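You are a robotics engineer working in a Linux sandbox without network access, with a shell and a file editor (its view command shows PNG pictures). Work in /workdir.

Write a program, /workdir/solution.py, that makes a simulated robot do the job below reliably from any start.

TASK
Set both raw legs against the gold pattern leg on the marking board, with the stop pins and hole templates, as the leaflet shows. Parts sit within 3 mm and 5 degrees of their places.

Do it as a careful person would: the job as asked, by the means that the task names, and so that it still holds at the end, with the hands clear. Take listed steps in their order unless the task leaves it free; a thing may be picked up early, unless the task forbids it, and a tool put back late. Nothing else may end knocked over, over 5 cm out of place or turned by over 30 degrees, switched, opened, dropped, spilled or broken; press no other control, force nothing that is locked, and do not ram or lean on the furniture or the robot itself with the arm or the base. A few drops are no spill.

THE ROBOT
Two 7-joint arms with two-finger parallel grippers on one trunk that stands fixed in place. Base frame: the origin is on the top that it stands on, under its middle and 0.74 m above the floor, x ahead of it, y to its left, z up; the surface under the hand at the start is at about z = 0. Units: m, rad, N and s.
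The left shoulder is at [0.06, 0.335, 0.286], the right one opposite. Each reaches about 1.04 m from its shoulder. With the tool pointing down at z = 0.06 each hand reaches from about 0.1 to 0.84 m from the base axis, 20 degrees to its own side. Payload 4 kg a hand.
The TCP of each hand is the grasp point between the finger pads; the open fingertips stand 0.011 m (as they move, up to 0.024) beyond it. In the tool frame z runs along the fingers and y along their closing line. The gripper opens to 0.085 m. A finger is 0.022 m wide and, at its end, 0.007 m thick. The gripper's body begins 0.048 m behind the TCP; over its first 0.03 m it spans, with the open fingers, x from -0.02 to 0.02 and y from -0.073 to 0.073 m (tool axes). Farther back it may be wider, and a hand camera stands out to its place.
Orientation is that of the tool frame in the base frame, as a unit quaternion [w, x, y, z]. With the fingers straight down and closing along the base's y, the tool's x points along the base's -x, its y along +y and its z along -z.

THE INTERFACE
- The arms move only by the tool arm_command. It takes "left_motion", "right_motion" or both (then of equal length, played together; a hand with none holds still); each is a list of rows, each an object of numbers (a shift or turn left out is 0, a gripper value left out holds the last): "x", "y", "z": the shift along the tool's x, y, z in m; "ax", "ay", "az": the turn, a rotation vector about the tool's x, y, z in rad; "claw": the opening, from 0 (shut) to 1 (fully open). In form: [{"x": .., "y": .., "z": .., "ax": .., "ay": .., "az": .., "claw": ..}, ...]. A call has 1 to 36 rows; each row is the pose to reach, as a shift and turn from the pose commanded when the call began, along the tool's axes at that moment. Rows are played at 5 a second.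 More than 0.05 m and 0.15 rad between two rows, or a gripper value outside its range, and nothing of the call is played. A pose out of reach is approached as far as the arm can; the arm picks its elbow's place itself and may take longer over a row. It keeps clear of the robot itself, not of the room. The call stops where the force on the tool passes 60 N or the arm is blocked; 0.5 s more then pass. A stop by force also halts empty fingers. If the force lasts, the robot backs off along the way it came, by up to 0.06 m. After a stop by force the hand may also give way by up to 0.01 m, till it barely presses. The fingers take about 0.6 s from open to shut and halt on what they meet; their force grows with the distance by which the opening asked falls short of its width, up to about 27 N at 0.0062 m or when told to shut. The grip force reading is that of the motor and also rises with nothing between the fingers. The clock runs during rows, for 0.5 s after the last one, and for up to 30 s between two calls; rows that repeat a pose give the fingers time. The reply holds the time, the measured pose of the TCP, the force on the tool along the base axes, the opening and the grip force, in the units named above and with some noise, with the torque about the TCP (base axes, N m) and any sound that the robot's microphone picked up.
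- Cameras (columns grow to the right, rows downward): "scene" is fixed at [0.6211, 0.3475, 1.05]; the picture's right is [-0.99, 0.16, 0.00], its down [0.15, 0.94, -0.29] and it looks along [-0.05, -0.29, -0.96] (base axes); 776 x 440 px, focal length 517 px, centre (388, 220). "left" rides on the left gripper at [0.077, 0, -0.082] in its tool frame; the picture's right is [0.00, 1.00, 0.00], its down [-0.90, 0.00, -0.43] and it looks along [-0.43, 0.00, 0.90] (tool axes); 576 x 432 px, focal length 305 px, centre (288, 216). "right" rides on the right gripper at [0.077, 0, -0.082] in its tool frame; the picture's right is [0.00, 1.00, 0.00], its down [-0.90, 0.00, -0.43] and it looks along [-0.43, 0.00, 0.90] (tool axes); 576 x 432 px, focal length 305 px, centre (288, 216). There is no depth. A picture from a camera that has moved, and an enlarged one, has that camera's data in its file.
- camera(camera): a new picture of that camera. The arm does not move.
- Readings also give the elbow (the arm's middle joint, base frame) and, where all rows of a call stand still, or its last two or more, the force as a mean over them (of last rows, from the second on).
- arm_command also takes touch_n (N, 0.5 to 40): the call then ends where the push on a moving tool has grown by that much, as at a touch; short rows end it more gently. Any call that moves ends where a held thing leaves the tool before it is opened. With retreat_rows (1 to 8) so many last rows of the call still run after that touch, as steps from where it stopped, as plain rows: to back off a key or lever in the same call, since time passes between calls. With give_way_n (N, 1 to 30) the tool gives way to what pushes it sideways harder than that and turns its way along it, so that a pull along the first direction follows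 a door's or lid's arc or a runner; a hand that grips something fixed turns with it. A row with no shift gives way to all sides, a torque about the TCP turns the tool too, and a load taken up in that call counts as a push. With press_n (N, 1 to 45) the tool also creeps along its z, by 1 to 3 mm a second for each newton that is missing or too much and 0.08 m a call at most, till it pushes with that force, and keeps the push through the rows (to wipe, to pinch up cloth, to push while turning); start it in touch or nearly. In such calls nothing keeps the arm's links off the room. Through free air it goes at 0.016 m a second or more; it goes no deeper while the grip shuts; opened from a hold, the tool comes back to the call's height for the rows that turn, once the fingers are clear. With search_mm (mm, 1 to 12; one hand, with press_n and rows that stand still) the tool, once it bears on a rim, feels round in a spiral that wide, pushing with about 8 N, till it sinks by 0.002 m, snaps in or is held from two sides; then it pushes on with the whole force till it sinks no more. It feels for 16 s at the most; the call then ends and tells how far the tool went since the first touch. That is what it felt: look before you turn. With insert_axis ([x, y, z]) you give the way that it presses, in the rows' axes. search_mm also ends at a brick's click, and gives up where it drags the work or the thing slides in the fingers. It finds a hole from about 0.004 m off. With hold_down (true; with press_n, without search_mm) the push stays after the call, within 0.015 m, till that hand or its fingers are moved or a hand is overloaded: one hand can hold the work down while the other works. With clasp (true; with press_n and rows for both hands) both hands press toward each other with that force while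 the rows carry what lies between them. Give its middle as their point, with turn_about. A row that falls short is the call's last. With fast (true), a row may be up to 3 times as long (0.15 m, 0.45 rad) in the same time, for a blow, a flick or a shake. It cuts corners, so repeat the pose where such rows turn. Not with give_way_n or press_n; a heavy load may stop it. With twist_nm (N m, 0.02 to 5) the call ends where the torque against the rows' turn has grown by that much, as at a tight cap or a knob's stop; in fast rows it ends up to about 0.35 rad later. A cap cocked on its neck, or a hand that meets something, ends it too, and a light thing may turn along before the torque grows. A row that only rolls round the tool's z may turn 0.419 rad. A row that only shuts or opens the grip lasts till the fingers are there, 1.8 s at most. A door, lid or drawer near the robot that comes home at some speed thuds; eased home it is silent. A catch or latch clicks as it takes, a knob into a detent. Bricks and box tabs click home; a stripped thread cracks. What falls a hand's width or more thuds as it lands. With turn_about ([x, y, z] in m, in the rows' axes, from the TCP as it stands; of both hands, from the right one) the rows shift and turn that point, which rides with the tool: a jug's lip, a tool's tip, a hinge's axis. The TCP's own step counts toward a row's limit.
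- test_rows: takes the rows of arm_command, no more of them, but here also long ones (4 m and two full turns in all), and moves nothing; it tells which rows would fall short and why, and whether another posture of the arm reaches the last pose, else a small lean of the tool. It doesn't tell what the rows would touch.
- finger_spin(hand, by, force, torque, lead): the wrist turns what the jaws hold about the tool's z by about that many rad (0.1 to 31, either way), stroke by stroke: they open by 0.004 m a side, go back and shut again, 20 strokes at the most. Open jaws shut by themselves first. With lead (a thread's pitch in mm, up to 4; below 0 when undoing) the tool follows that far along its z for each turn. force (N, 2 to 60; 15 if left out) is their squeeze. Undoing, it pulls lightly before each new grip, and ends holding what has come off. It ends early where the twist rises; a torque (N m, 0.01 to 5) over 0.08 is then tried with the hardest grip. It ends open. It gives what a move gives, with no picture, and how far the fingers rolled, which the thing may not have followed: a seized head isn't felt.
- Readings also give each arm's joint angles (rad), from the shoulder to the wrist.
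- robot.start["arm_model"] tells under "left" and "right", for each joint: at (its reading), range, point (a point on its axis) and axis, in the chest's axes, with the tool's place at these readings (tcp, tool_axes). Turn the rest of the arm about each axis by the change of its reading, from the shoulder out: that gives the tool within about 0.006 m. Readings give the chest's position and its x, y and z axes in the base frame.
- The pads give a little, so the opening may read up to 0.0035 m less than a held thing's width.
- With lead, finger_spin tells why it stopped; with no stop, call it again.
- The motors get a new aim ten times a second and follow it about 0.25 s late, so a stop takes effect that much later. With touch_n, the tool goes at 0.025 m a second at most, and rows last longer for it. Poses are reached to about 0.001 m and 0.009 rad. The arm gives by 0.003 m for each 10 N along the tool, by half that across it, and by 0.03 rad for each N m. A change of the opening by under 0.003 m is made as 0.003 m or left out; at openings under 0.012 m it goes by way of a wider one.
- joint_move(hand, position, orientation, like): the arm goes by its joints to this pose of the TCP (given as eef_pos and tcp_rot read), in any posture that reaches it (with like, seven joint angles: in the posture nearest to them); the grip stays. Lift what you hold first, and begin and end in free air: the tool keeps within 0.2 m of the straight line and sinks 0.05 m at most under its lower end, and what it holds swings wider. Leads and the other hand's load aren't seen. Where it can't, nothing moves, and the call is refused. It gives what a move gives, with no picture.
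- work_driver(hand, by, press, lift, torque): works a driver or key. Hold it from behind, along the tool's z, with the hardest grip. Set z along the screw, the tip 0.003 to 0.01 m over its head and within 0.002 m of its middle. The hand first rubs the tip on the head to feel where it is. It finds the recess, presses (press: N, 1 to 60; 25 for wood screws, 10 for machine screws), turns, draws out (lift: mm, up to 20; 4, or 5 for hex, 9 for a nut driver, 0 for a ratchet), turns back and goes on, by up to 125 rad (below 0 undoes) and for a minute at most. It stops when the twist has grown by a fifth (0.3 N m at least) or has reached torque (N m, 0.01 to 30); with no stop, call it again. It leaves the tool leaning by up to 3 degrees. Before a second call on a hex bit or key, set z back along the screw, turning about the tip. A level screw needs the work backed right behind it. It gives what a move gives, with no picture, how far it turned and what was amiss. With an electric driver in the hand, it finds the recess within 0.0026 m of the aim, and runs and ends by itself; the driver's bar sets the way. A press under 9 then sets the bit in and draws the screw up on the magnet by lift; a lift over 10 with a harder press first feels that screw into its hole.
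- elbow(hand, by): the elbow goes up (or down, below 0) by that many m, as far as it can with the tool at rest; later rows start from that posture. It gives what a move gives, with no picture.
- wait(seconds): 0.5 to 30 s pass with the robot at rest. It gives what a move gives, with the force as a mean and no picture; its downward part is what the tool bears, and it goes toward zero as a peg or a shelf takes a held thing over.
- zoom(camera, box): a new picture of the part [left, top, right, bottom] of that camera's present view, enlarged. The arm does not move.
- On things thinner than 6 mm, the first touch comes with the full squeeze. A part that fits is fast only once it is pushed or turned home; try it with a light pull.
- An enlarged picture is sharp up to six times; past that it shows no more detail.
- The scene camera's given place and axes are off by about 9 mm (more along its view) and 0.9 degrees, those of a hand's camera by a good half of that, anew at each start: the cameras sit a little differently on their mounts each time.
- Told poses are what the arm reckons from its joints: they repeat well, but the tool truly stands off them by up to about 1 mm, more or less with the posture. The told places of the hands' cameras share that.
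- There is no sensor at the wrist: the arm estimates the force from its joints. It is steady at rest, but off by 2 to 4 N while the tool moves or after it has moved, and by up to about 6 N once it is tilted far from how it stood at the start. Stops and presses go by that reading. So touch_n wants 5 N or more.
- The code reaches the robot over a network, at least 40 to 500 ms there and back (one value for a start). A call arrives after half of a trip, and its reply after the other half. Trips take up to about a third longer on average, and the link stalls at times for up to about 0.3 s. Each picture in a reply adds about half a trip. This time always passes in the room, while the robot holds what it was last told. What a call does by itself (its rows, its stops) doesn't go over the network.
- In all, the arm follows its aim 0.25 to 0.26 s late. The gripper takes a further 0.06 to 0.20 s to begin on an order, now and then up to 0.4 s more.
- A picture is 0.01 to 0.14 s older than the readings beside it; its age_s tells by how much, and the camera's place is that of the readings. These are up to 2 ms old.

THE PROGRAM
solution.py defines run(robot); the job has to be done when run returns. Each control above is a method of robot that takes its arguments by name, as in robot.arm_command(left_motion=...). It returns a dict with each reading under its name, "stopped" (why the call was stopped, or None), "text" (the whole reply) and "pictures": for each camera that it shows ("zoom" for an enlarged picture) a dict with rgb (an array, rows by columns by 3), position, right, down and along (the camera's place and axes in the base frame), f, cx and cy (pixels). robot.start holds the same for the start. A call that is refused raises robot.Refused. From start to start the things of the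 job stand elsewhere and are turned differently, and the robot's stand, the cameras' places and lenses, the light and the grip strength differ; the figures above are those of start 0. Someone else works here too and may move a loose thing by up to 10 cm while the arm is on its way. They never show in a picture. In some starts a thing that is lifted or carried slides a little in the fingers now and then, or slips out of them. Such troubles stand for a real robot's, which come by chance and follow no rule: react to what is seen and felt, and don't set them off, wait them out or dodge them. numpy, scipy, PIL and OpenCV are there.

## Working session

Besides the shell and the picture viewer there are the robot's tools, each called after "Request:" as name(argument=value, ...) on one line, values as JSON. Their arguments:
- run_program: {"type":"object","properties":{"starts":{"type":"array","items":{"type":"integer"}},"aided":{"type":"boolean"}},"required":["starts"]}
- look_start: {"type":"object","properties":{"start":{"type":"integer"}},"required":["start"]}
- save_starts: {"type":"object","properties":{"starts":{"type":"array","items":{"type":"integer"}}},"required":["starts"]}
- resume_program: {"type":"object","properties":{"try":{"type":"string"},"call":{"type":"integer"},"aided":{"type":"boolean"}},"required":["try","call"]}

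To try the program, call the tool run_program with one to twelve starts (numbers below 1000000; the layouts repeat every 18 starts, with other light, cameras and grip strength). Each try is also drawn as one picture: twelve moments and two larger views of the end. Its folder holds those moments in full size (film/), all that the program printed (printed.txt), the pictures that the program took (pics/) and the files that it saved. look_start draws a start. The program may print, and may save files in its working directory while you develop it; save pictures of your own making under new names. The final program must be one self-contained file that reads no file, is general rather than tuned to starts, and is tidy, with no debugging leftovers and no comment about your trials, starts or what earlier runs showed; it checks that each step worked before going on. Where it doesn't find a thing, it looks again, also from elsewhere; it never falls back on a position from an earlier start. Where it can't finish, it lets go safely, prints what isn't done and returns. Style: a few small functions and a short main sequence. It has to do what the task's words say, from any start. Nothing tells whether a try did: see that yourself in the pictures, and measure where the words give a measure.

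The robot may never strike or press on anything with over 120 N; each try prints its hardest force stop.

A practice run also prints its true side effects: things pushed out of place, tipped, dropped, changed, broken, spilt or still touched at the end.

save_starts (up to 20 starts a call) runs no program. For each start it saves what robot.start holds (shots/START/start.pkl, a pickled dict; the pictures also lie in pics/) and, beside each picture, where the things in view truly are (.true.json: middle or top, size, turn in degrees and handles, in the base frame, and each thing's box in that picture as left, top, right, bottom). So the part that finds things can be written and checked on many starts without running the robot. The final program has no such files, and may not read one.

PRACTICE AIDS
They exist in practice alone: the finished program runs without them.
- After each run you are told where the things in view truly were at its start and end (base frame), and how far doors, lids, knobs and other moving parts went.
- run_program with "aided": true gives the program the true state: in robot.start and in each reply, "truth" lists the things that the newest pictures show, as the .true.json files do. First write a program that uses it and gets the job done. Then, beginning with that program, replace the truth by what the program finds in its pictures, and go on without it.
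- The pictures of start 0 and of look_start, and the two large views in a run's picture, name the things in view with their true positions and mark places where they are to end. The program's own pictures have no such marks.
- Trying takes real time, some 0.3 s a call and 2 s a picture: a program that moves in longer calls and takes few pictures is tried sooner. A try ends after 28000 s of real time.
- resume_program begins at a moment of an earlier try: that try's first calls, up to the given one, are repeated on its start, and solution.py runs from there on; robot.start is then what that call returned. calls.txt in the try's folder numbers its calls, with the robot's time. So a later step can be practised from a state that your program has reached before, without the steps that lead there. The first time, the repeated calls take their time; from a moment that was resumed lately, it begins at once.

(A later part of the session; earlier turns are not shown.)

```bash
cd /workdir; cat src/30_planning.py
```

```text
# ---------------------------------------------------------------- reach and free room

UPPER_ARM, FOREARM, WRIST_TO_TCP = 0.4208, 0.3145, 0.3095
ARM_WEIGHTS, SHOULDER_TORQUE = (17.2, 20.6, 10.6), 34.0     # N as if at the elbow, the wrist and the TCP; N m
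CAMERA = pose((0.077, 0, -0.082)) @ spin(y=-25.5) @ spin(z=90)
BACK_OFF = pose((0, 0, -0.06))
FINGER_ROOM, LIFT = 10 * MM, 32 * MM
ALOFT = 0.3                         # above this height the hand is over all things
LINKS = np.array([link for link in product((-1, 0, 1), repeat=4) if 0 < norm(link) < 2])
RANDOM = np.random.default_rng(0)


def posture(shoulder, tools):
    """Joint angles with the elbow up, the elbow and wrist points, and how far the nearest limit is."""
    wrist = tools[:, :3, 3] - WRIST_TO_TCP * tools[:, :3, 2]
    x, y, z = (wrist - shoulder).T
    out, span, heading = np.hypot(x, y), np.sqrt(x * x + y * y + z * z), np.arctan2(y, x)
    bend = np.arccos(np.clip((span**2 - UPPER_ARM**2 - FOREARM**2) / (2 * UPPER_ARM * FOREARM), -1, 1))
    lean = np.arctan2(out, z) - np.arctan2(FOREARM * np.sin(bend), UPPER_ARM + FOREARM * np.cos(bend))
    elbow = shoulder + UPPER_ARM * np.c_[np.sin(lean) * x / out, np.sin(lean) * y / out, np.cos(lean)]
    side, ahead = np.c_[-y, x, 0 * z] / out[:, None], unit(wrist - elbow)
    hand = np.stack([np.cross(side, ahead), side, ahead], axis=1) @ tools[:, :3, :3]
    twist, nod = np.arctan2(hand[:, 1, 2], hand[:, 0, 2]), np.arccos(hand[:, 2, 2].clip(-1, 1))
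    roll = np.arctan2(-hand[:, 2, 1], hand[:, 2, 0])
    palm_to_shoulders = norm((abs(tools[:, :3, 3] - 0.095 * tools[:, :3, 2]) - abs(shoulder))[:, :2], axis=1)
    slack = np.min([2.48 - bend, bend - 0.3, 1.95 - nod, nod - 0.2, 1.8 - abs(twist), 2.75 - abs(roll),
                    2.4 - abs(heading), 5 * (out - 0.15), 20 * (palm_to_shoulders - 0.115)], axis=0)
    return np.c_[heading, lean, 0 * lean, bend, twist, nod, roll], elbow, wrist, slack


def strain(shoulder, tools, weight):
    """The share of the shoulder's strength that it takes to hold up the arm and that weight at each tool pose."""
    _, elbow, wrist, _ = posture(shoulder, tools)
    levers = np.array([elbow, wrist, tools[:, :3, 3]]) - shoulder
    return norm(levers.T[:2] @ np.add(ARM_WEIGHTS, (0, 0, weight)), axis=0) / SHOULDER_TORQUE


def filled(x, y, z, radius):
    """Balls (x, y, z, radius) that fill a box given in mm."""
    axes = [np.linspace(a + radius, b - radius, int(np.ceil((b - a - 2 * radius) / (1.6 * radius))) + 1)
            for a, b in (x, y, z)]
    return box(*axes) @ np.eye(3, 4) * MM + (0, 0, 0, radius * MM)


@cache
def hand_balls(gap):
    """The hand in its tool frame, as balls; all but the fingers with room to spare."""
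    y, tip = gap / 2 / MM, fingertip(gap) / MM
    finger = np.vstack([filled((-11, 11), (y, y + 7), (tip - 38, tip), 3.5),
                        filled((-11, 11), (y, y + 10), (tip - 24, tip - 8), 5),
                        filled((-11, 11), (y, y + 14), (tip - 44, tip - 18), 7),
                        filled((-14, 14), (y + 2, y + 34), (tip - 66, tip - 36), 14),
                        filled((-20, 20), (25, 77), (-100, -38), 20)])
    body = [filled((-28, 28), (-45, 45), (-110, -46), 28), filled((-46, 46), (-46, 46), (-265, -85), 46),
            filled((-54, 54), (-54, 54), (-364, -230), 54), filled((30, 92), (-54, 54), (-188, -130), 29),
            filled((55, 105), (-25, 25), (-135, -73), 25)]
    return np.vstack([finger, finger * (1, -1, 1, 1), *body])


@cache
def hand_in_view(gap):
    """What the hand hides from its own camera."""
    y, tip = gap / 2 / MM - 1.5, fingertip(gap) / MM
    finger = np.vstack([box((-14, 14), (y, y + 17), [tip + 3]), box((-18, 18), (y, y + 44), [tip - 36]),
                        box((-24, 24), (max(y - 25, 5), 85), [-65])])
    return Kind("hand", Shape([finger, finger * (1, -1, 1), box((-28, 28), (-50, 50), (-70, -46))], bit=1000))


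def clearance(balls, things):
    """For each set of balls, the least distance to the table and the things, up to 3 cm."""
    flat = balls.reshape(-1, 4)
    x, y, z, radii = np.float32(flat.T).copy()
    room, reach = np.minimum(z - radii, 0.03), radii + 0.03
    lows, highs = np.array([x, y, z]) - reach, np.array([x, y, z]) + reach
    for thing in things:
        corners = np.float32(apply(thing.pose, thing.kind.shape.corners))[..., None]
        near = np.flatnonzero(((lows < corners.max(0)) & (highs > corners.min(0))).all(0))
        if len(near):
            distance = thing.kind.shape.distance(apply(inv(thing.pose), flat[near, :3])) - radii[near]
            room[near] = np.minimum(room[near], distance)
    return room.reshape(balls.shape[:-1]).min(-1)


def robot_balls(shoulder, tools, gap, load=None):
    """Hand, load and arm at each of the tool poses. The load's pose is in the tool frame."""
    balls = hand_balls(round(gap, 3))
    if load:
        balls = np.vstack([balls, load.skin @ np.eye(3, 4)])
    _, elbow, wrist, _ = posture(shoulder, tools)
    share = np.linspace(0, 1, 6)[:, None, None]
    links = np.vstack([elbow + share * (wrist - elbow), elbow + 0.45 * share * (shoulder - elbow)]).swapaxes(0, 1)
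    sway = 0.03 * (tools[:, 2, 3:] < ALOFT) * np.r_[0 * balls[:, 3], np.linspace(1, 0, 6), np.linspace(1, 0.5, 6)]
    radii = np.r_[balls[:, 3], np.linspace(0.09, 0.06, 6), np.linspace(0.09, 0.07, 6)] + sway
    return np.dstack([np.concatenate([apply(tools, balls[:, :3]), links], axis=1), radii])


def body_of(shoulder, tool):
    """An arm with its hand at that pose, as something for the other arm to keep clear of."""
    _, elbow, wrist, _ = posture(shoulder, tool[None])
    ball = 0.053 * unit(box(*[(-1, 0, 1)] * 3))
    links = [np.vstack([a + ball, b + ball]) for a, b in pairwise([shoulder, elbow, wrist])]
    hand = apply(tool, box((-0.05, 0.1), (-0.075, 0.075), (-0.36, 0.025)))
    return Thing(Kind("arm", Shape([piece / MM for piece in links + [hand]], bit=1000)), np.eye(4))


def parking_poses(shoulder, things):
    """Free tool poses with the arm folded up, first those farthest to its own side."""
    tools = np.array([pose(shoulder) @ spin(z=np.sign(shoulder[1]) * heading) @ place(220 + heading, 0, 150, 180)
                      for heading in range(90, -31, -15)])
    return tools[np.isfinite(effort(shoulder, tools, 0.085, things))]


def easier_poses(shoulder, tool):
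    """Tool poses near this one, first those that are higher up and farther from the limits of the arm."""
    tools = shifted([tool @ pose(turn=turn) for turn in RANDOM.normal(0, 0.4, (200, 3))],
                    RANDOM.normal(0, 0.05, (200, 3)))
    return tools[np.argsort(-posture(shoulder, tools)[3] - 3 * np.minimum(tools[:, 2, 3], ALOFT))]


def effort(shoulder, tools, gap, things, load=None):
    """How awkward each tool pose is: infinite if it is out of reach or touches something."""
    slack = posture(shoulder, tools)[3]
    room = np.zeros(len(tools))
    if (slack > 0).any():
        room[slack > 0] = clearance(robot_balls(shoulder, tools[slack > 0], gap, load), things)
    return np.where(room > 1 * MM, 0.006 / (room + 1e-9) + (0.5 - slack).clip(0), np.inf)


def lattice(shoulder, start, goal):
    """Tool poses by four whole numbers: swing about the shoulder, reach, height and turn. The start is at zero.

    Returns the function that gives the poses, and the numbers of the goal."""
    x, y, z = (np.array([start[:3, 3], goal[:3, 3]]) - shoulder).T
    first, last = np.c_[np.arctan2(y, x), np.hypot(x, y), z, (0, 1)]
    turn = turn_of(pose(turn=(0, 0, first[0] - last[0])) @ goal @ inv(start))

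    def poses(changes, rounds):
        heading, out, up, share = (first + changes).T
        swing = Rotation.from_rotvec(np.outer(changes[:, 0] + 2 * np.pi * rounds * share, (0, 0, 1)))
        tools = np.tile(start, (len(changes), 1, 1))
        tools[:, :3, :3] = (swing * Rotation.from_rotvec(np.outer(share, turn))).as_matrix() @ start[:3, :3]
        tools[:, :3, 3] = shoulder + np.c_[out * np.cos(heading), out * np.sin(heading), up]
        return tools

    roll = posture(shoulder, poses(np.linspace(0 * first, last - first, 40), 0))[0][:, 6]
    rounds = round((np.unwrap(roll)[-1] - roll[-1]) / (2 * np.pi))
    mesh = np.array([0.05, 0.022, 0.025, 0.22 / max(norm(turn + (0, 0, 2 * np.pi * rounds)), 0.22)])
    end = ((last - first) / mesh).round().astype(int)
    end[3] = max(end[3], 1)

    def nodes(numbers):
        share = np.where(end != 0, numbers / np.where(end, end, 1), numbers[:, 3:] / end[3]).clip(0, 1)
        return poses(numbers * mesh + share * (last - first - end * mesh), rounds)

    return nodes, end


def carrying(shoulder, tools, load, things):
    """How bad a fall of the load would be from each tool pose; infinite where the arm cannot hold it up."""
    height = apply(tools, load.skin)[..., 2].min(1)
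    ground = apply(tools, load.middle) * (1, 1, 0) @ np.eye(3, 4) + (0, 0, 0.06, 0.03)
    harm = 15 * height + 30 * (0.03 - clearance(ground, things))
    return np.where(strain(shoulder, tools, load.kind.weight) < 1, harm, np.inf)


def cheapest_path(tolls, toll_of, first, last, limit):
    """The cheapest chain of cells of the array from first to last, by A* search. Unknown tolls are asked for."""
    def cells(indices):
        return np.transpose(np.unravel_index(indices, tolls.shape))

    flat, links = tolls.reshape(-1), LINKS @ tolls.strides // tolls.itemsize
    start, goal = np.ravel_multi_index(np.transpose([first, last]), tolls.shape)
    spent, before, front = np.full(flat.size, np.inf), np.zeros(flat.size, int), np.array([start])
    spent[start] = asked = 0
    while len(front) and asked < 50000:
        ahead = norm(cells(front) - last, axis=1)
        outlook = spent[front] + 2.2 * ahead
        if outlook.min() >= min(spent[goal], limit):
            break
        now, front = np.split(front[outlook.argsort()], [2 + len(front) // 30])
        near = now[:, None] + links
        fresh = np.unique(near[np.isnan(flat[near])])
        flat[fresh], asked = toll_of(cells(fresh)) if len(fresh) else 0, asked + len(fresh)
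        costs = spent[now, None] + flat[near] * norm(LINKS, axis=1)
        better = np.argwhere(costs < spent[near])
        better = tuple(better[np.argsort(-costs[tuple(better.T)])].T)
        spent[near[better]], before[near[better]] = costs[better], now[better[0]]
        front = np.union1d(front, near[better])
    path = [goal]
    while path[0] != start and np.isfinite(spent[goal]):
        path.insert(0, before[path[0]])
    return cells(path), spent[goal]


def find_way(shoulder, start, goal, gap, things, load=None, limit=np.inf):
    """Poses from start to goal that keep clear of the things, closer together where it is tight, and their cost."""
    if load:                        # a fallen leg may reach under the leaflet
        skin = load.moved(start).skin @ np.eye(3, 4)
        things = [thing for thing in things if thing.kind is not LEAFLET or clearance(skin, [thing]) > 0]
    nodes, end = lattice(shoulder, start, goal)
    origin = (12, 12, 2, 1) - np.minimum(end, 0)
    tolls = np.pad(np.full(abs(end) + (23, 23, 13, 1), np.nan), 1, constant_values=np.inf)

    def toll_of(cells):
        tools = nodes(cells - origin)
        costs = effort(shoulder, tools, gap, things, load)
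        return 0.3 + costs + 5 * costs**2 + (carrying(shoulder, tools, load, things) if load else 0)

    cramped, blocked = np.isinf(effort(shoulder, np.array([start, goal]), gap, things, load))
    for _ in range(0 if blocked else 12):
        path, cost = cheapest_path(tolls, toll_of, origin, origin + end, limit)
        if np.isinf(cost):
            break
        stretches = [between(a, b, 0.008, 0.04) for a, b in pairwise(nodes(path - origin))]
        costs = [effort(shoulder, stretch, gap, things, load) for stretch in stretches]
        bad = [k for k in range(int(cramped), len(costs)) if np.isinf(costs[k]).any()]
        if not bad:
            way = np.vstack(stretches)
            return way[(np.hstack(costs) > 0.6) | (np.arange(len(way))[::-1] % 3 == 0)], cost
        tolls[tuple(path[max(bad[0], 1)])] = np.inf
    return None, np.inf


def lift_off(shoulder, tool, gap, things, load):
    """The tool pose at which the load can be lifted: this one, or one to which it can be drawn over the table."""
    inward = unit((shoulder - tool[:3, 3]) * (1, 1, 0))
    for distance, heading in product(np.arange(0, 0.25, 0.02), (0, 20, -20, 40, -40, 60, -60)):
        goal = shifted(tool, apply(spin(z=heading), distance * inward)[0])
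        way = raised(between(tool, goal, 0.01, 1), 4 * MM)
        if (strain(shoulder, raised(goal[None], LIFT), load.kind.weight) < 0.99
                and (not distance or np.isfinite(effort(shoulder, way, gap, things, load)).all())):
            return goal
    raise Trouble(f"the {load.kind.name} stands too far out")


@dataclass
class Move:
    """One way to take a thing and set it down at a goal."""
    arm: "Arm"
    thing: Thing
    grip: Grip                      # in the frame of the thing as it lies
    goal: np.ndarray
    cost: float
    step: Step = None               # the step whose place the goal is, if any

    @property
    def tool(self):
        return self.thing.pose @ self.grip.pose


def same_turns(kind):
    return np.array([spin(z=360 * k / kind.turns) for k in range(kind.turns)])


def grip_costs(arm, kind, at, things, lean=90):
    """For each of its like turns and each grip, how awkward it is to come to or leave a thing at that pose."""
    tools = at @ same_turns(kind)[:, None] @ np.array([grip.pose for grip in kind.grips])
    widths, down = np.array([grip.width for grip in kind.grips]), -tools[..., 2, 2]
    slant = abs(tools[..., 2, 1])
    lever = norm((apply(tools, (0, 0, 0.012)) - apply(at, kind.shape.balance))[..., 0, :2], axis=-1)
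    costs = np.where((slant < 0.4) & (down > np.cos(np.radians(lean))) & (lever < 0.08),
                     3 * (1 - down) + 4 * slant + (lever / 0.03)**3, np.inf)
    costs += 60 * (strain(arm.shoulder, tools.reshape(-1, 4, 4), kind.weight).reshape(costs.shape) - 0.96).clip(0)
    costs += sum(3 * np.exp(-(((tools - tried) * (2, 2, 2, 15))**2).sum((2, 3))) for tried in arm.tried)
    things = things + [arm.neighbour]
    with_it = things + [Thing(kind, at)]
    for width in set(widths):
        for step, lift, gap, around in [(np.eye(4), 0, width + FINGER_ROOM, with_it), (np.eye(4), 0, width, things),
                                        (np.eye(4), LIFT, width, things), (BACK_OFF, 0, width + FINGER_ROOM, with_it)]:
            left = (widths == width) & np.isfinite(costs)
            if left.any():
                costs[left] += effort(arm.shoulder, raised(tools[left] @ step, lift), gap, around) / 2
    return costs


def free_spots(kind, things, board, count):
    """Random poses in which a thing of that kind could lie on the table with room around it."""
    found = []
    while len(found) < count:
        rest = kind.rests[max(RANDOM.integers(-1, len(kind.rests)), 0)]
        position = RANDOM.uniform((-0.3, -0.42, 0), (0.16, 0.42, 0))
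        spot = board.pose @ pose(position) @ spin(z=RANDOM.uniform(0, 360)) @ rest
        if clearance(apply(spot, kind.shape.skin) * (1, 1, 0) @ np.eye(3, 4) + (0, 0, 0.05, 0.02), things) > 0.025:
            found.append(spot)
    return found


def moves(arms, thing, goal, things, spots):
    """The easiest moves of the thing to the goal; or, with spots, to one of those from which it can get there."""
    kind, turns, places = thing.kind, same_turns(thing.kind), np.array([goal, *spots])
    own = np.array([grip.cost for grip in kind.grips])
    taking = np.array([grip_costs(arm, kind, thing.pose, things) for arm in arms]) + own
    if np.isinf(taking).all():
        return
    setting = np.array([[grip_costs(arm, kind, at, things, 90 if count else kind.lean) for arm in arms]
                        for count, at in enumerate(places)])
    easiest, onward = setting.min(2), np.r_[0, np.full(len(spots), np.inf)]
    for _ in range(3 if spots else 0):
        onward[1:] = 10 + (easiest[1:] + own + (easiest + onward[:, None, None]).min(0)).min((1, 2))
    onward += [4 * difference(thing.pose, at)[0] + 10 * difference(at, goal)[0] for at in places]
    onward[0] += np.inf if spots else 0
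    goals = places[:, None, None] @ turns @ inv(turns)[:, None]
    turning = 0.2 * norm(turn_of((inv(thing.pose) @ goals).reshape(-1, 4, 4)), axis=1).reshape(goals.shape[:3])
    total = taking[:, :, None] + setting[:, :, None] + (turning + onward[:, None, None])[:, None, ..., None]
    while np.isfinite(total.min()):
        at, arm, taken, put, grip = best = np.unravel_index(total.argmin(), total.shape)
        yield Move(arms[arm], thing, replace(kind.grips[grip], pose=turns[taken] @ kind.grips[grip].pose),
                   goals[at, taken, put], total[best])
        total[at, arm] += 0.3
        total[at, arm, :, :, grip] += 0.5
        total[best] = np.inf
```

```bash
cd /workdir; cat src/50_arm.py src/60_bench.py
```

```text
# ---------------------------------------------------------------- one arm

class Arm:
    def __init__(self, robot, side):
        self.robot, self.side = robot, side
        points = np.array(robot.start["arm_model"][side]["point"]) + robot.start["chest position"]
        self.shoulder = np.r_[points[0, :2], points[1, 2]]
        self.mount, self.wood = np.eye(4), wood_tone(robot.start["pictures"][side]["rgb"])
        self.load = None            # what the fingers hold, with its pose in the tool frame
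        self.tried = []             # the tool poses of its grips since a part was last seated; others are preferred
        self.neighbour = None       # the other arm where it parks
        self.board_views, self.parked = [], False
        self.read(robot.start)

    def read(self, reply):
        turn = Rotation.from_quat(np.roll(reply[f"{self.side}_tcp_rot"], -1)).as_rotvec()
        self.tool = pose(reply[f"{self.side}_eef_pos"], turn)
        self.gap, self.elbow = reply[f"{self.side}_finger_gap"], np.array(reply[f"{self.side}_elbow"])

    def call(self, control, **arguments):
        """Use a control of the robot; tell whether it ran to its end."""
        try:
            reply = control(**arguments)
        except self.robot.Refused:
            return False
        self.read(reply)
        self.parked = False
        return not reply["stopped"]

    def play(self, rows, **options):
        """Play the rows and check that the load is still there; tell whether nothing stopped the hand."""
        gap = self.gap
        arrived = self.call(self.robot.arm_command, **{f"{self.side}_motion": rows}, **options)
        if self.load and self.gap < max(gap, 0.008) - 4 * MM:
            name, self.load = self.load.kind.name, None
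            raise Trouble(f"the {name} slipped out of the fingers")
        return arrived

    def follow(self, way, **options):
        """Go through the poses and come to rest, with the elbow kept up; tell whether nothing stopped the hand."""
        for part in np.array_split(way, len(way) // (14 if self.load else 8) + 1):
            if not self.load and min(self.tool[2, 3], *part[:, 2, 3]) > ALOFT and self.swing(part[-1]):
                continue
            steps = inv(self.tool) @ np.vstack([part, part[[-1, -1]]])
            rows = [dict(zip(("x", "y", "z", "ax", "ay", "az"), map(float, np.r_[step[:3, 3], turn_of(step)])))
                    for step in steps]
            if not self.play(rows, **options):
                return False
            if not options and norm(self.elbow - posture(self.shoulder, self.tool[None])[1]) > 0.06:
                self.call(self.robot.elbow, hand=self.side, by=0.3)
        return True

    def slide(self, goal, step=0.01, **options):
        return self.follow(between(self.tool, goal, step, 0.05), **options)

    def set_gap(self, gap):
        self.play([{"claw": float(np.clip(gap / 0.085, 0, 1))}] * 3)

    def swing(self, tool):
        """Bring the arm by its joints, in free air, to that pose in the posture that the plans count on."""
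        signs = (-1, 1, 1, 1, 1, 1, 1) if self.side == "left" else (1, 1, -1, 1, -1, 1, -1)
        like = posture(self.shoulder, tool[None])[0][0] * signs
        turn = np.roll(Rotation.from_matrix(tool[:3, :3]).as_quat(), 1)
        return self.call(self.robot.joint_move, hand=self.side, position=tool[:3, 3].tolist(),
                         orientation=turn.tolist(), like=like.tolist())

    def view_of(self, picture):
        return View(picture, self.mount, self.wood, Thing(hand_in_view(round(self.gap, 3)), self.tool))

    def picture(self):
        return self.view_of(self.robot.camera(camera=self.side)["pictures"][self.side])

    def close_up(self, view, points, spare):
        """An enlarged picture of those points of the view, with so much to spare around them."""
        pixels, spare = view.pixels(points).clip(0, view.size), spare * view.scale(points.mean(0))
        low, high = pixels.min(0) - spare, pixels.max(0) + spare
        half = view.size / 2 * np.clip(((high - low) / view.size).max(), 1 / 6, 1)
        middle = ((low + high) / 2).clip(half, view.size - half)
        frame = np.r_[middle - half, middle + half].round().astype(int).tolist()
        return self.view_of(self.robot.zoom(camera=self.side, box=frame)["pictures"]["zoom"])

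    def pictures(self, *things):
        """The whole view, and a close one of the lower parts of the things."""
        view = self.picture()
        return [view, self.close_up(view, lower_parts(*things), 0.012)]


# ---------------------------------------------------------------- finding things

LOOKOUTS = [(0.2, 0), (0, -0.3), (0, 0.3), (-0.15, -0.2), (0.05, -0.45), (-0.1, 0.2), (0.1, 0.4), (-0.1, 0)]


def any_side():
    return RANDOM.uniform(0, 2 * np.pi)


class Bench:
    """The two arms and what is known of the things around them."""

    def __init__(self, robot):
        self.arms = [Arm(robot, "left"), Arm(robot, "right")]
        self.wanted = {LEAFLET: 1, GOLD: 1, RAW: 2, BLOCK: 1, TEMPLATE: 2, PIN: 2}
        self.things = [Thing(STAND, np.eye(4))]
        self.board = None
        self.seated = {}            # the part of each step that is done
        self.thorough = False       # whether things may lie askew or on each other

    def besides(self, thing):
        return [other for other in self.things if other is not thing]

    def loose(self):
        return [thing for thing in self.things if thing.kind in self.wanted and thing not in self.seated.values()]

    def to_do(self):
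        return [step for step in STEPS if step not in self.seated]

    def missing(self, kind):
        return self.wanted[kind] > sum(thing.kind is kind for thing in self.things)

    def other(self, arm):
        return self.arms[arm is self.arms[0]]

    def try_travel(self, arm, goals):
        """Move the hand, with its load, to the first goal that has a free way; tell whether one had."""
        other = self.other(arm)
        things = self.things + [body_of(other.shoulder, other.tool)]
        for goal in goals[np.isfinite(effort(arm.shoulder, goals, arm.gap, things, arm.load))][:8]:
            way, _ = find_way(arm.shoulder, arm.tool, goal, arm.gap, things, arm.load)
            if way is not None:
                if not arm.follow(way) or difference(arm.tool, goal)[0] > 0.01:
                    raise Trouble("the arm did not get there")
                return True
        return False

    def travel(self, arm, *goals):
        """Move the hand to one of the goals. An empty hand that finds no way sets out again from an easier pose."""
        for retry in range(1 if arm.load else 5):
            if retry:
                self.try_travel(arm, easier_poses(arm.shoulder, arm.tool))
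            if self.try_travel(arm, np.array(goals)):
                return
        raise Trouble("there is no free way")

    def park(self, arm):
        if not arm.parked:
            self.travel(arm, *parking_poses(arm.shoulder, self.things))
            arm.parked = True

    def look_at(self, point, arms=None, side=None, height=0.43):
        """Bring a camera to that height over the point, if wished from that side; return its arm."""
        turns = np.array([spin(180, tilt, yaw) for tilt, yaw in product(range(-30, 61, 15), range(0, 360, 20))])
        cameras = turns @ CAMERA
        sights = cameras[:, :3, 2]
        lengths = height / -np.minimum(sights[:, 2], -0.1)
        tools = shifted(turns, point - lengths[:, None] * sights - cameras[:, :3, 3])
        wish = unit(np.r_[(0, 0) if side is None else -0.6 * np.array([np.cos(side), np.sin(side)]), -1])
        costs = {arm: effort(arm.shoulder, tools, 0.085, self.things) + 3 * norm(sights - wish, axis=1)
                 + norm(tools[:, :3, 3] - arm.shoulder, axis=1) + 0.15 * norm(turn_of(inv(arm.tool) @ tools), axis=1)
                 + 0.3 * arm.parked for arm in arms or self.arms}
        arm = min(costs, key=lambda arm: costs[arm].min())
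        if self.board:
            self.park(self.other(arm))
        self.travel(arm, *tools[np.argsort(costs[arm])[:40:2]])
        return arm

    def has_room(self, view, thing):
        """Whether the thing is neither inside a known one nor just the picture of one of its kind over again."""
        def inside(other):
            cores = apply(thing.pose, thing.kind.shape.cores)
            points = cores if other.kind is LEAFLET else np.vstack([cores, thing.skin])
            depth = -other.kind.shape.distance(apply(inv(other.pose), points)).min()
            return depth > 4 * MM or norm(thing.middle - other.middle) < 0.012

        others = [other for other in self.things if (thing.kind, other.kind) != (PIN, BLOCK) and other.kind is not WALL]
        behind = view.eye + 1.5 * (apply(thing.pose, thing.kind.shape.inner) - view.eye)
        own = view.shows(behind, [other for other in others if other.kind is thing.kind]).sum()
        return own > 0.4 * view.shows(behind, []).sum() and not any(map(inside, others))

    def settled(self, view, thing):
        """The thing, fitted with any tilt and moved along the line of sight till it lies on something."""
        for first in (6 * MM, 3 * MM, 2 * MM):
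            shifts = np.arange(-0.05, 0.02, MM)[:, None] * unit(thing.middle - view.eye)
            touching = clearance((thing.skin + shifts[:, None]) @ np.eye(3, 4), self.things) < 0
            thing = refine([view], thing.moved(pose(shifts[touching.argmax()])), self.things, FALLEN, first)
        return thing

    def identify(self, arm, view, kind, spot, rests):
        """The thing of that kind near the spot, or None."""
        reach = 0.012 + kind.shape.radius / 3
        close = arm.close_up(view, spot[None], kind.shape.radius + reach)
        floor = self.floor_under(spot[None])[0] * (rests is kind.rests)
        candidates, step = search(close, kind, raised(rests, floor), spot, reach, self.things)
        fitted = [refine([close], thing, self.things, RESTING if self.board else UNSURE, step) for thing in candidates]
        fallen = [self.settled(close, thing) for thing in fitted if self.thorough]
        marks = {thing: quality(close, thing, self.things, 0.7) - 0.1 * (thing in fallen) for thing in fitted + fallen}
        return max((thing for thing in marks if marks[thing] > kind.sure and self.has_room(close, thing)), default=None,
                   key=lambda thing: marks[thing] + 0.15 * right_way_round(close, thing))

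    def locate(self, views, thing):
        """Measure anew where a loose thing is; tell whether it shows there."""
        at_rest = any(np.allclose(thing.pose[2], rest[2], atol=5e-4) for rest in thing.kind.rests)
        found = refine(views, thing, self.things, RESTING if at_rest else ASKEW, 3 * MM)
        seen = max(quality(view, found, self.besides(thing)) for view in views) > thing.kind.sure
        if seen:
            thing.pose = found.pose
        return seen

    def place_of(self, step):
        return Thing(step.kind, self.board.pose @ step.place)

    def drift(self, views, part, without=None):
        """How the board with its seated parts shows moved in these pictures, near the part."""
        group = [self.board] + [thing for thing in self.seated.values() if thing is not without]
        return offset(views, group, self.besides(without) + [part], BOLTED, 3 * MM, pose(part.middle))

    def sight_seat(self, arm, view, step):
        """The part that a close look shows at or near the step's place, or None, and whether it sits well."""
        part, known = self.place_of(step), self.seated.get(step)
        views = [view, arm.close_up(view, lower_parts(part), 0.012)]
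        drift = self.drift(views, part, known)
        found, mark = best_fit(views, part.moved(drift), self.besides(known), ASKEW, pose(part.middle), 0.55)
        if mark < step.kind.sure or step.kind is TEMPLATE and right_way_round(views[-1], found) < 0:
            return None, False
        found = found.moved(inv(drift))
        return found, found.off(part.pose) < 3 * MM

    def seat(self, step):
        self.seated[step] = self.place_of(step)
        self.things.append(self.seated[step])
        for arm in self.arms:
            arm.tried.clear()

    def floor_under(self, points):
        """The height of the board under the points that are over it, and zero for the others."""
        if not self.board:
            return np.zeros(len(points))
        return 0.016 * (abs(apply(inv(self.board.pose), points)[:, :2]).max(1) < 0.12)

    def could_be_at(self, kind, spot):
        x, y, _ = apply(inv(self.board.pose), spot)[0]
        free = self.thorough or clearance(np.r_[spot[:2], 0.012, 0][None], self.things) > 6 * MM
        low, high = (0.15, 0.45) if kind is LEAFLET else (-0.4, 0.15 if self.missing(LEAFLET) else 0.33)
        return free and low < x < high and abs(y) < 0.62

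    def forget_moved(self, arm, view):
        """Measure the loose things that are in sight anew, and forget those that are no longer there."""
        for thing in self.loose():
            if (view.shows(thing.skin, self.besides(thing)).mean() > 0.8 and not self.locate([view], thing)
                    and not self.locate([arm.close_up(view, thing.skin, 0.012)], thing)):
                self.things.remove(thing)

    def search_seats(self, arm, view):
        """Look for missing parts in and on the empty seats."""
        for step in self.to_do():
            if self.missing(step.kind) and quality(view, self.place_of(step), self.things) > 0.2:
                part, sits = self.sight_seat(arm, view, step)
                if sits:
                    self.seat(step)
                elif part and self.has_room(view, part):
                    self.things.append(part)

    def search_bench(self, arm, view, centre):
        """Look for missing things around the centre, and for pins in the pin block."""
        for kind in filter(self.missing, self.wanted):
            places = [(spot, kind.rests) for spot in spots(view, kind, centre, self.things, self.floor_under)
                      if self.could_be_at(kind, spot)]
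            if kind is PIN:
                places = [(hole, [pose((0, 0, 0.008))]) for block in self.things if block.kind is BLOCK
                          for hole in apply(block.pose, [(-0.025, 0, 0.03), (0.025, 0, 0.03)])] + places
            for spot, rests in places[:8]:
                in_full_view = view.shows(circle(*spot, 0.04, 6), []).all() and view.shows(spot[None], self.things)[0]
                if self.missing(kind) and in_full_view:
                    self.things += filter(None, [self.identify(arm, view, kind, spot, rests)])

    def detect(self, arm, centre):
        """Bring what is known of the things around the centre up to date with the arm's camera."""
        view = arm.picture()
        self.forget_moved(arm, view)
        self.search_seats(arm, view)
        self.search_bench(arm, view, centre)

    def survey(self, first, side=None):
        """Look at the first point, and then over the bench from ever other sides till every thing is found."""
        centres = [first * (1, 1, 0)] * (3 if self.thorough else 1)
        for turn, centre in enumerate([*centres, *apply(self.board.pose, np.array(2 * LOOKOUTS) @ np.eye(2, 3))]):
            self.thorough |= turn > len(LOOKOUTS)
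            with suppress(Trouble):
                self.detect(self.look_at(centre, side=side), centre)
            if not any(map(self.missing, self.wanted)):
                break
            side = any_side() if self.thorough or turn > 2 else None
        self.wanted.update({kind: 0 for kind in (LEAFLET, BLOCK) if self.missing(kind)})
        self.thorough = True

    def find_anew(self, arm, part):
        """Raise the hand clear of where the part was let go, and see where it and all others are now."""
        self.things.append(part)
        with suppress(Trouble):
            self.look_at(part.middle * (1, 1, 0), [arm])
        self.things.remove(part)
        self.inspect()
        self.survey(part.middle, any_side())

    def inspect(self):
        """Look at the seated parts, from all sides if need be, and forget those that never show in their seats."""
        doubtful, view = list(self.seated), None
        for side in (None, *any_side() + np.pi * np.array([0, 1, 0.5, 1.5])):
            if doubtful:
                with suppress(Trouble):
                    arm = self.look_at(self.board.middle, side=side)
                    view = arm.picture()
                    doubtful = [step for step in doubtful if not self.sight_seat(arm, view, step)[1]]
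        if doubtful and not view:
            raise Trouble("no camera gets over the board")
        for step in doubtful:
            self.things.remove(self.seated.pop(step))

    def find_board(self):
        """Raise both hands and look for the board, by which all other things are sought."""
        for arm in self.arms:
            arm.slide(raised(arm.tool, max(0.37 - arm.tool[2, 3], 0)), 0.025)
            arm.swing(pose(arm.tool[:3, 3]) @ spin(x=180))
        arm = self.arms[0]
        for x, y in [(0.38, 0.0), (0.45, 0.1), (0.3, 0.2), (0.35, -0.1)]:
            view = self.look_at(np.array([x, y, 0]), [arm], side=np.pi / 2).picture()
            for spot in spots(view, BOARD, np.array([0.4, 0, 0]), self.things, self.floor_under)[:2]:
                self.board = self.identify(arm, view, BOARD, spot, BOARD.rests)
                if self.board:
                    self.board.pose = pose(self.board.pose[:3, 3] * (1, 1, 0), turn_of(self.board.pose) * (0, 0, 1))
                    shoulders = apply(inv(self.board.pose), [arm.shoulder for arm in self.arms])
                    wall = self.board.pose @ pose((max(0.42, shoulders[:, 0].max() + 0.105), 0, 0))
                    self.things += [self.board, Thing(WALL, wall)]
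                    for one, other in (self.arms, self.arms[::-1]):
                        one.neighbour = body_of(other.shoulder, parking_poses(other.shoulder, self.things)[0])
                    return
        raise Trouble("the marking board is not to be seen")

    def calibrate(self, arm, height):
        """Learn from more pictures of the board, taken from two sides, how the camera sits on the hand."""
        toward = np.arctan2(*(arm.shoulder - self.board.middle)[1::-1])
        for side in (-1.4, 1.4):
            self.look_at(self.board.middle, [arm], toward + side, height)
            arm.board_views.append(arm.close_up(arm.picture(), self.board.skin, 0.02))
        arm.mount, self.board.pose = fit_mount(arm.board_views, arm.mount, self.board, self.besides(self.board))
```

```bash
cd /workdir; cat src/70_job.py
```

```text
# ---------------------------------------------------------------- the job

HOVER = 22 * MM
PROBES = [(0, 0), (1.5, 0), (-1.5, 0), (0, 1.5), (0, -1.5), (3, 0), (-3, 0)]    # mm along and across the line of sight


def over(bench, step, goal, height, aside):
    """A pose so high over the rim of the step's seat at the goal, and so many of the step's biases aside."""
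    return shifted(raised(goal, step.kind.sink + height), bench.board.pose[:3, :3] @ step.bias * aside * MM)


def way_cost(bench, move, limit):
    """What it costs to carry the thing as the move says; infinite if there is no way within the limit."""
    shoulder, things = move.arm.shoulder, bench.besides(move.thing) + [move.arm.neighbour]
    load = Thing(move.thing.kind, inv(move.grip.pose))
    with suppress(Trouble):
        start = raised(lift_off(shoulder, move.tool, move.grip.width, things, load), LIFT)
        end = over(bench, move.step, move.goal, HOVER, 12) if move.step else raised(move.goal, LIFT)
        return find_way(shoulder, start, end @ move.grip.pose, move.grip.width, things, load, 15 * limit)[1] / 15
    return np.inf


def choose(bench, step):
    """The easiest move of a loose part to the step's place, or else to a spot where it can be taken anew."""
    goal, parts = bench.place_of(step).pose, [thing for thing in bench.loose() if thing.kind is step.kind]
    for aim, count in [(step, 0), (None, 60), (None, 200)]:
        spots, best, least = free_spots(step.kind, bench.things, bench.board, count), None, np.inf
        options = [replace(move, step=aim) for part in parts
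                   for move in islice(moves(bench.arms, part, goal, bench.besides(part), spots), 8)]
        for move in sorted(options, key=lambda move: move.cost):
            cost = move.cost + way_cost(bench, move, least - move.cost)
            if cost < least:
                best, least = move, cost
        if best:
            return best
        for move in options:
            move.arm.tried.append(move.goal @ move.grip.pose)
    bench.things = [thing for thing in bench.things if thing not in parts]
    raise Trouble(f"no {step.kind.name} can be brought to its place")


def approach(bench, move):
    move.arm.tried.append(move.tool)
    bench.park(bench.other(move.arm))
    move.arm.set_gap(move.grip.width + FINGER_ROOM)
    bench.travel(move.arm, move.tool @ BACK_OFF)


def take(bench, move):
    """Close in on the thing in stages, looking at it before each, and grip it."""
    arm, thing = move.arm, move.thing
    bench.things.remove(thing)
    for ahead in (pose((0, 0, -0.035)), np.eye(4)):
        if not bench.locate(arm.pictures(thing), thing):
            raise Trouble(f"the {thing.kind.name} is not where it was")
        arm.slide(move.tool @ ahead, 0.005, touch_n=10)
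        if difference(arm.tool, move.tool @ ahead)[0] > 3.5 * MM:
            raise Trouble(f"the fingers did not get to the {thing.kind.name}")
    arm.set_gap(0)
    if abs(arm.gap - move.grip.width) > 4.5 * MM:
        raise Trouble(f"the fingers missed the {thing.kind.name}")
    arm.load = thing.moved(inv(arm.tool))


def lift(bench, move):
    """Take up the load's weight, draw it in if it stands too far out for the arm's strength, and raise it."""
    arm = move.arm
    start = lift_off(arm.shoulder, arm.tool, arm.gap, bench.things, arm.load)
    move.thing.pose = start @ arm.load.pose
    corners = [arm.tool, raised(arm.tool, 8 * MM), raised(start, 8 * MM), raised(start, LIFT)]
    if not arm.follow(np.vstack([between(a, b, 0.006, 0.05) for a, b in pairwise(corners)])):
        raise Trouble(f"the {move.thing.kind.name} did not come up")


def sight_load(bench, arm, goal):
    """Measure how the load sits in the fingers, as it may have slid or turned; return the pictures if they show it."""
    held = arm.load.moved(arm.tool)
    views = arm.pictures(held, Thing(held.kind, goal))
    held, mark = best_fit(views, held, bench.things, HELD, arm.tool)
    if mark > SURE:
        arm.load = held.moved(inv(arm.tool))
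        return views


def insert(bench, move):
    """Carry the load to its place and lower it by sight and touch till it is in its seat."""
    arm, sink = move.arm, move.step.kind.sink

    def seen_goal():
        views = sight_load(bench, arm, move.goal)
        if not views:
            raise Trouble(f"the {move.step.name} does not sit in the fingers as it should")
        return bench.drift(views, arm.load.moved(arm.tool)) @ move.goal

    def lower(goal, height, aside, pace):
        arm.slide(over(bench, move.step, goal, height, aside) @ inv(arm.load.pose), pace, touch_n=15)

    bench.travel(arm, over(bench, move.step, move.goal, HOVER, 12) @ inv(arm.load.pose))
    across = arm.tool[:3, 1] * (1, 1, 0)
    for probe in np.array(PROBES) * MM @ [np.cross(across, (0, 0, 1)), across]:
        lower(seen_goal(), 8 * MM, 6, 0.005)
        goal = seen_goal()
        for stage in [(3.5 * MM, 6, 0.003), (3.5 * MM, 1, 0.003), (-4 * MM - sink, 1, 0.002)]:
            lower(shifted(goal, probe), *stage)
        if (arm.tool @ arm.load.pose)[2, 3] < goal[2, 3] + 3 * MM + sink / 5:
            sight_load(bench, arm, goal)
            if arm.load.moved(arm.tool).off(goal) < 4 * MM:
                return
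        lower(goal, 12 * MM, 1, 0.005)
    raise Trouble(f"the {move.step.name} does not go down")


def hover(bench, arm, goal):
    """Bring the load level just over a free spot."""
    bench.travel(arm, raised(goal, LIFT) @ inv(arm.load.pose))
    sight_load(bench, arm, goal)
    arm.slide(raised(goal, 8 * MM) @ inv(arm.load.pose), 0.005, touch_n=10)


def touch_down(arm):
    height = arm.load.moved(arm.tool).skin[:, 2].min()
    arm.slide(raised(arm.tool, -height - 8 * MM), 0.002, touch_n=10)


def put_back(bench, move):
    """Set down what the hand still holds, where it came from if there is a way."""
    arm = move.arm
    with suppress(Trouble):
        if arm.load:
            arm.set_gap(0)
            hover(bench, arm, move.thing.pose)
    with suppress(Trouble):
        if arm.load:
            touch_down(arm)


def let_go(move):
    """Open the fingers and draw them back; return the part as it was last between them."""
    arm = move.arm
    part = arm.load.moved(arm.tool) if arm.load else Thing(move.thing.kind, arm.tool @ inv(move.grip.pose))
    arm.load = None
    arm.set_gap(move.grip.width + FINGER_ROOM)
    arm.slide(arm.tool @ BACK_OFF, 0.008)
    return part


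def carry_out(bench, move):
    """Take the part, put it down and see what came of it."""
    arm, step = move.arm, move.step
    approach(bench, move)
    try:
        take(bench, move)
        lift(bench, move)
        if step:
            insert(bench, move)
        else:
            hover(bench, arm, move.goal)
            touch_down(arm)
    except Trouble as trouble:
        print(f"Trying again: {trouble}")
        put_back(bench, move)
        step = None
    part = let_go(move)
    if not step:
        bench.find_anew(arm, part)
        return
    bench.seat(step)
    if not bench.sight_seat(arm, arm.picture(), step)[1]:
        bench.inspect()


def work_on(bench, step):
    """Look where the parts are now, and move one toward the step's place."""
    nearest = min((thing.middle for thing in bench.loose() if thing.kind is step.kind), default=bench.board.middle,
                  key=lambda middle: norm(middle - bench.board.middle))
    bench.survey((2 * nearest + bench.board.middle) / 3)
    if step not in bench.seated:
        carry_out(bench, choose(bench, step))


def do_steps(bench):
    """Work through the steps in order, till a look from above shows all parts in their seats."""
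    turns = dict.fromkeys(STEPS, 20)
    while bench.to_do():
        step = bench.to_do()[0]
        if not turns[step]:
            raise Trouble(f"the {step.name} could not be seated")
        turns[step] -= 1
        try:
            work_on(bench, step)
            if not bench.to_do():
                bench.inspect()
        except Trouble as trouble:
            print(f"Trying again: {trouble}")


def run(robot):
    """Find the board and the parts, seat the parts in the leaflet's order, and take the hands away."""
    bench = Bench(robot)
    try:
        bench.find_board()
        for arm in bench.arms:
            bench.calibrate(arm, 0.43)
        bench.survey(apply(bench.board.pose, (0.25, 0, 0))[0])
        for arm in bench.arms:
            with suppress(Trouble):
                bench.calibrate(arm, 0.16)
        do_steps(bench)
    except Trouble as trouble:
        print(f"Stopped: {trouble}. Not done:", ", ".join(step.name for step in bench.to_do()))
    for arm in bench.arms:
        with suppress(Trouble):
            bench.park(arm)
```

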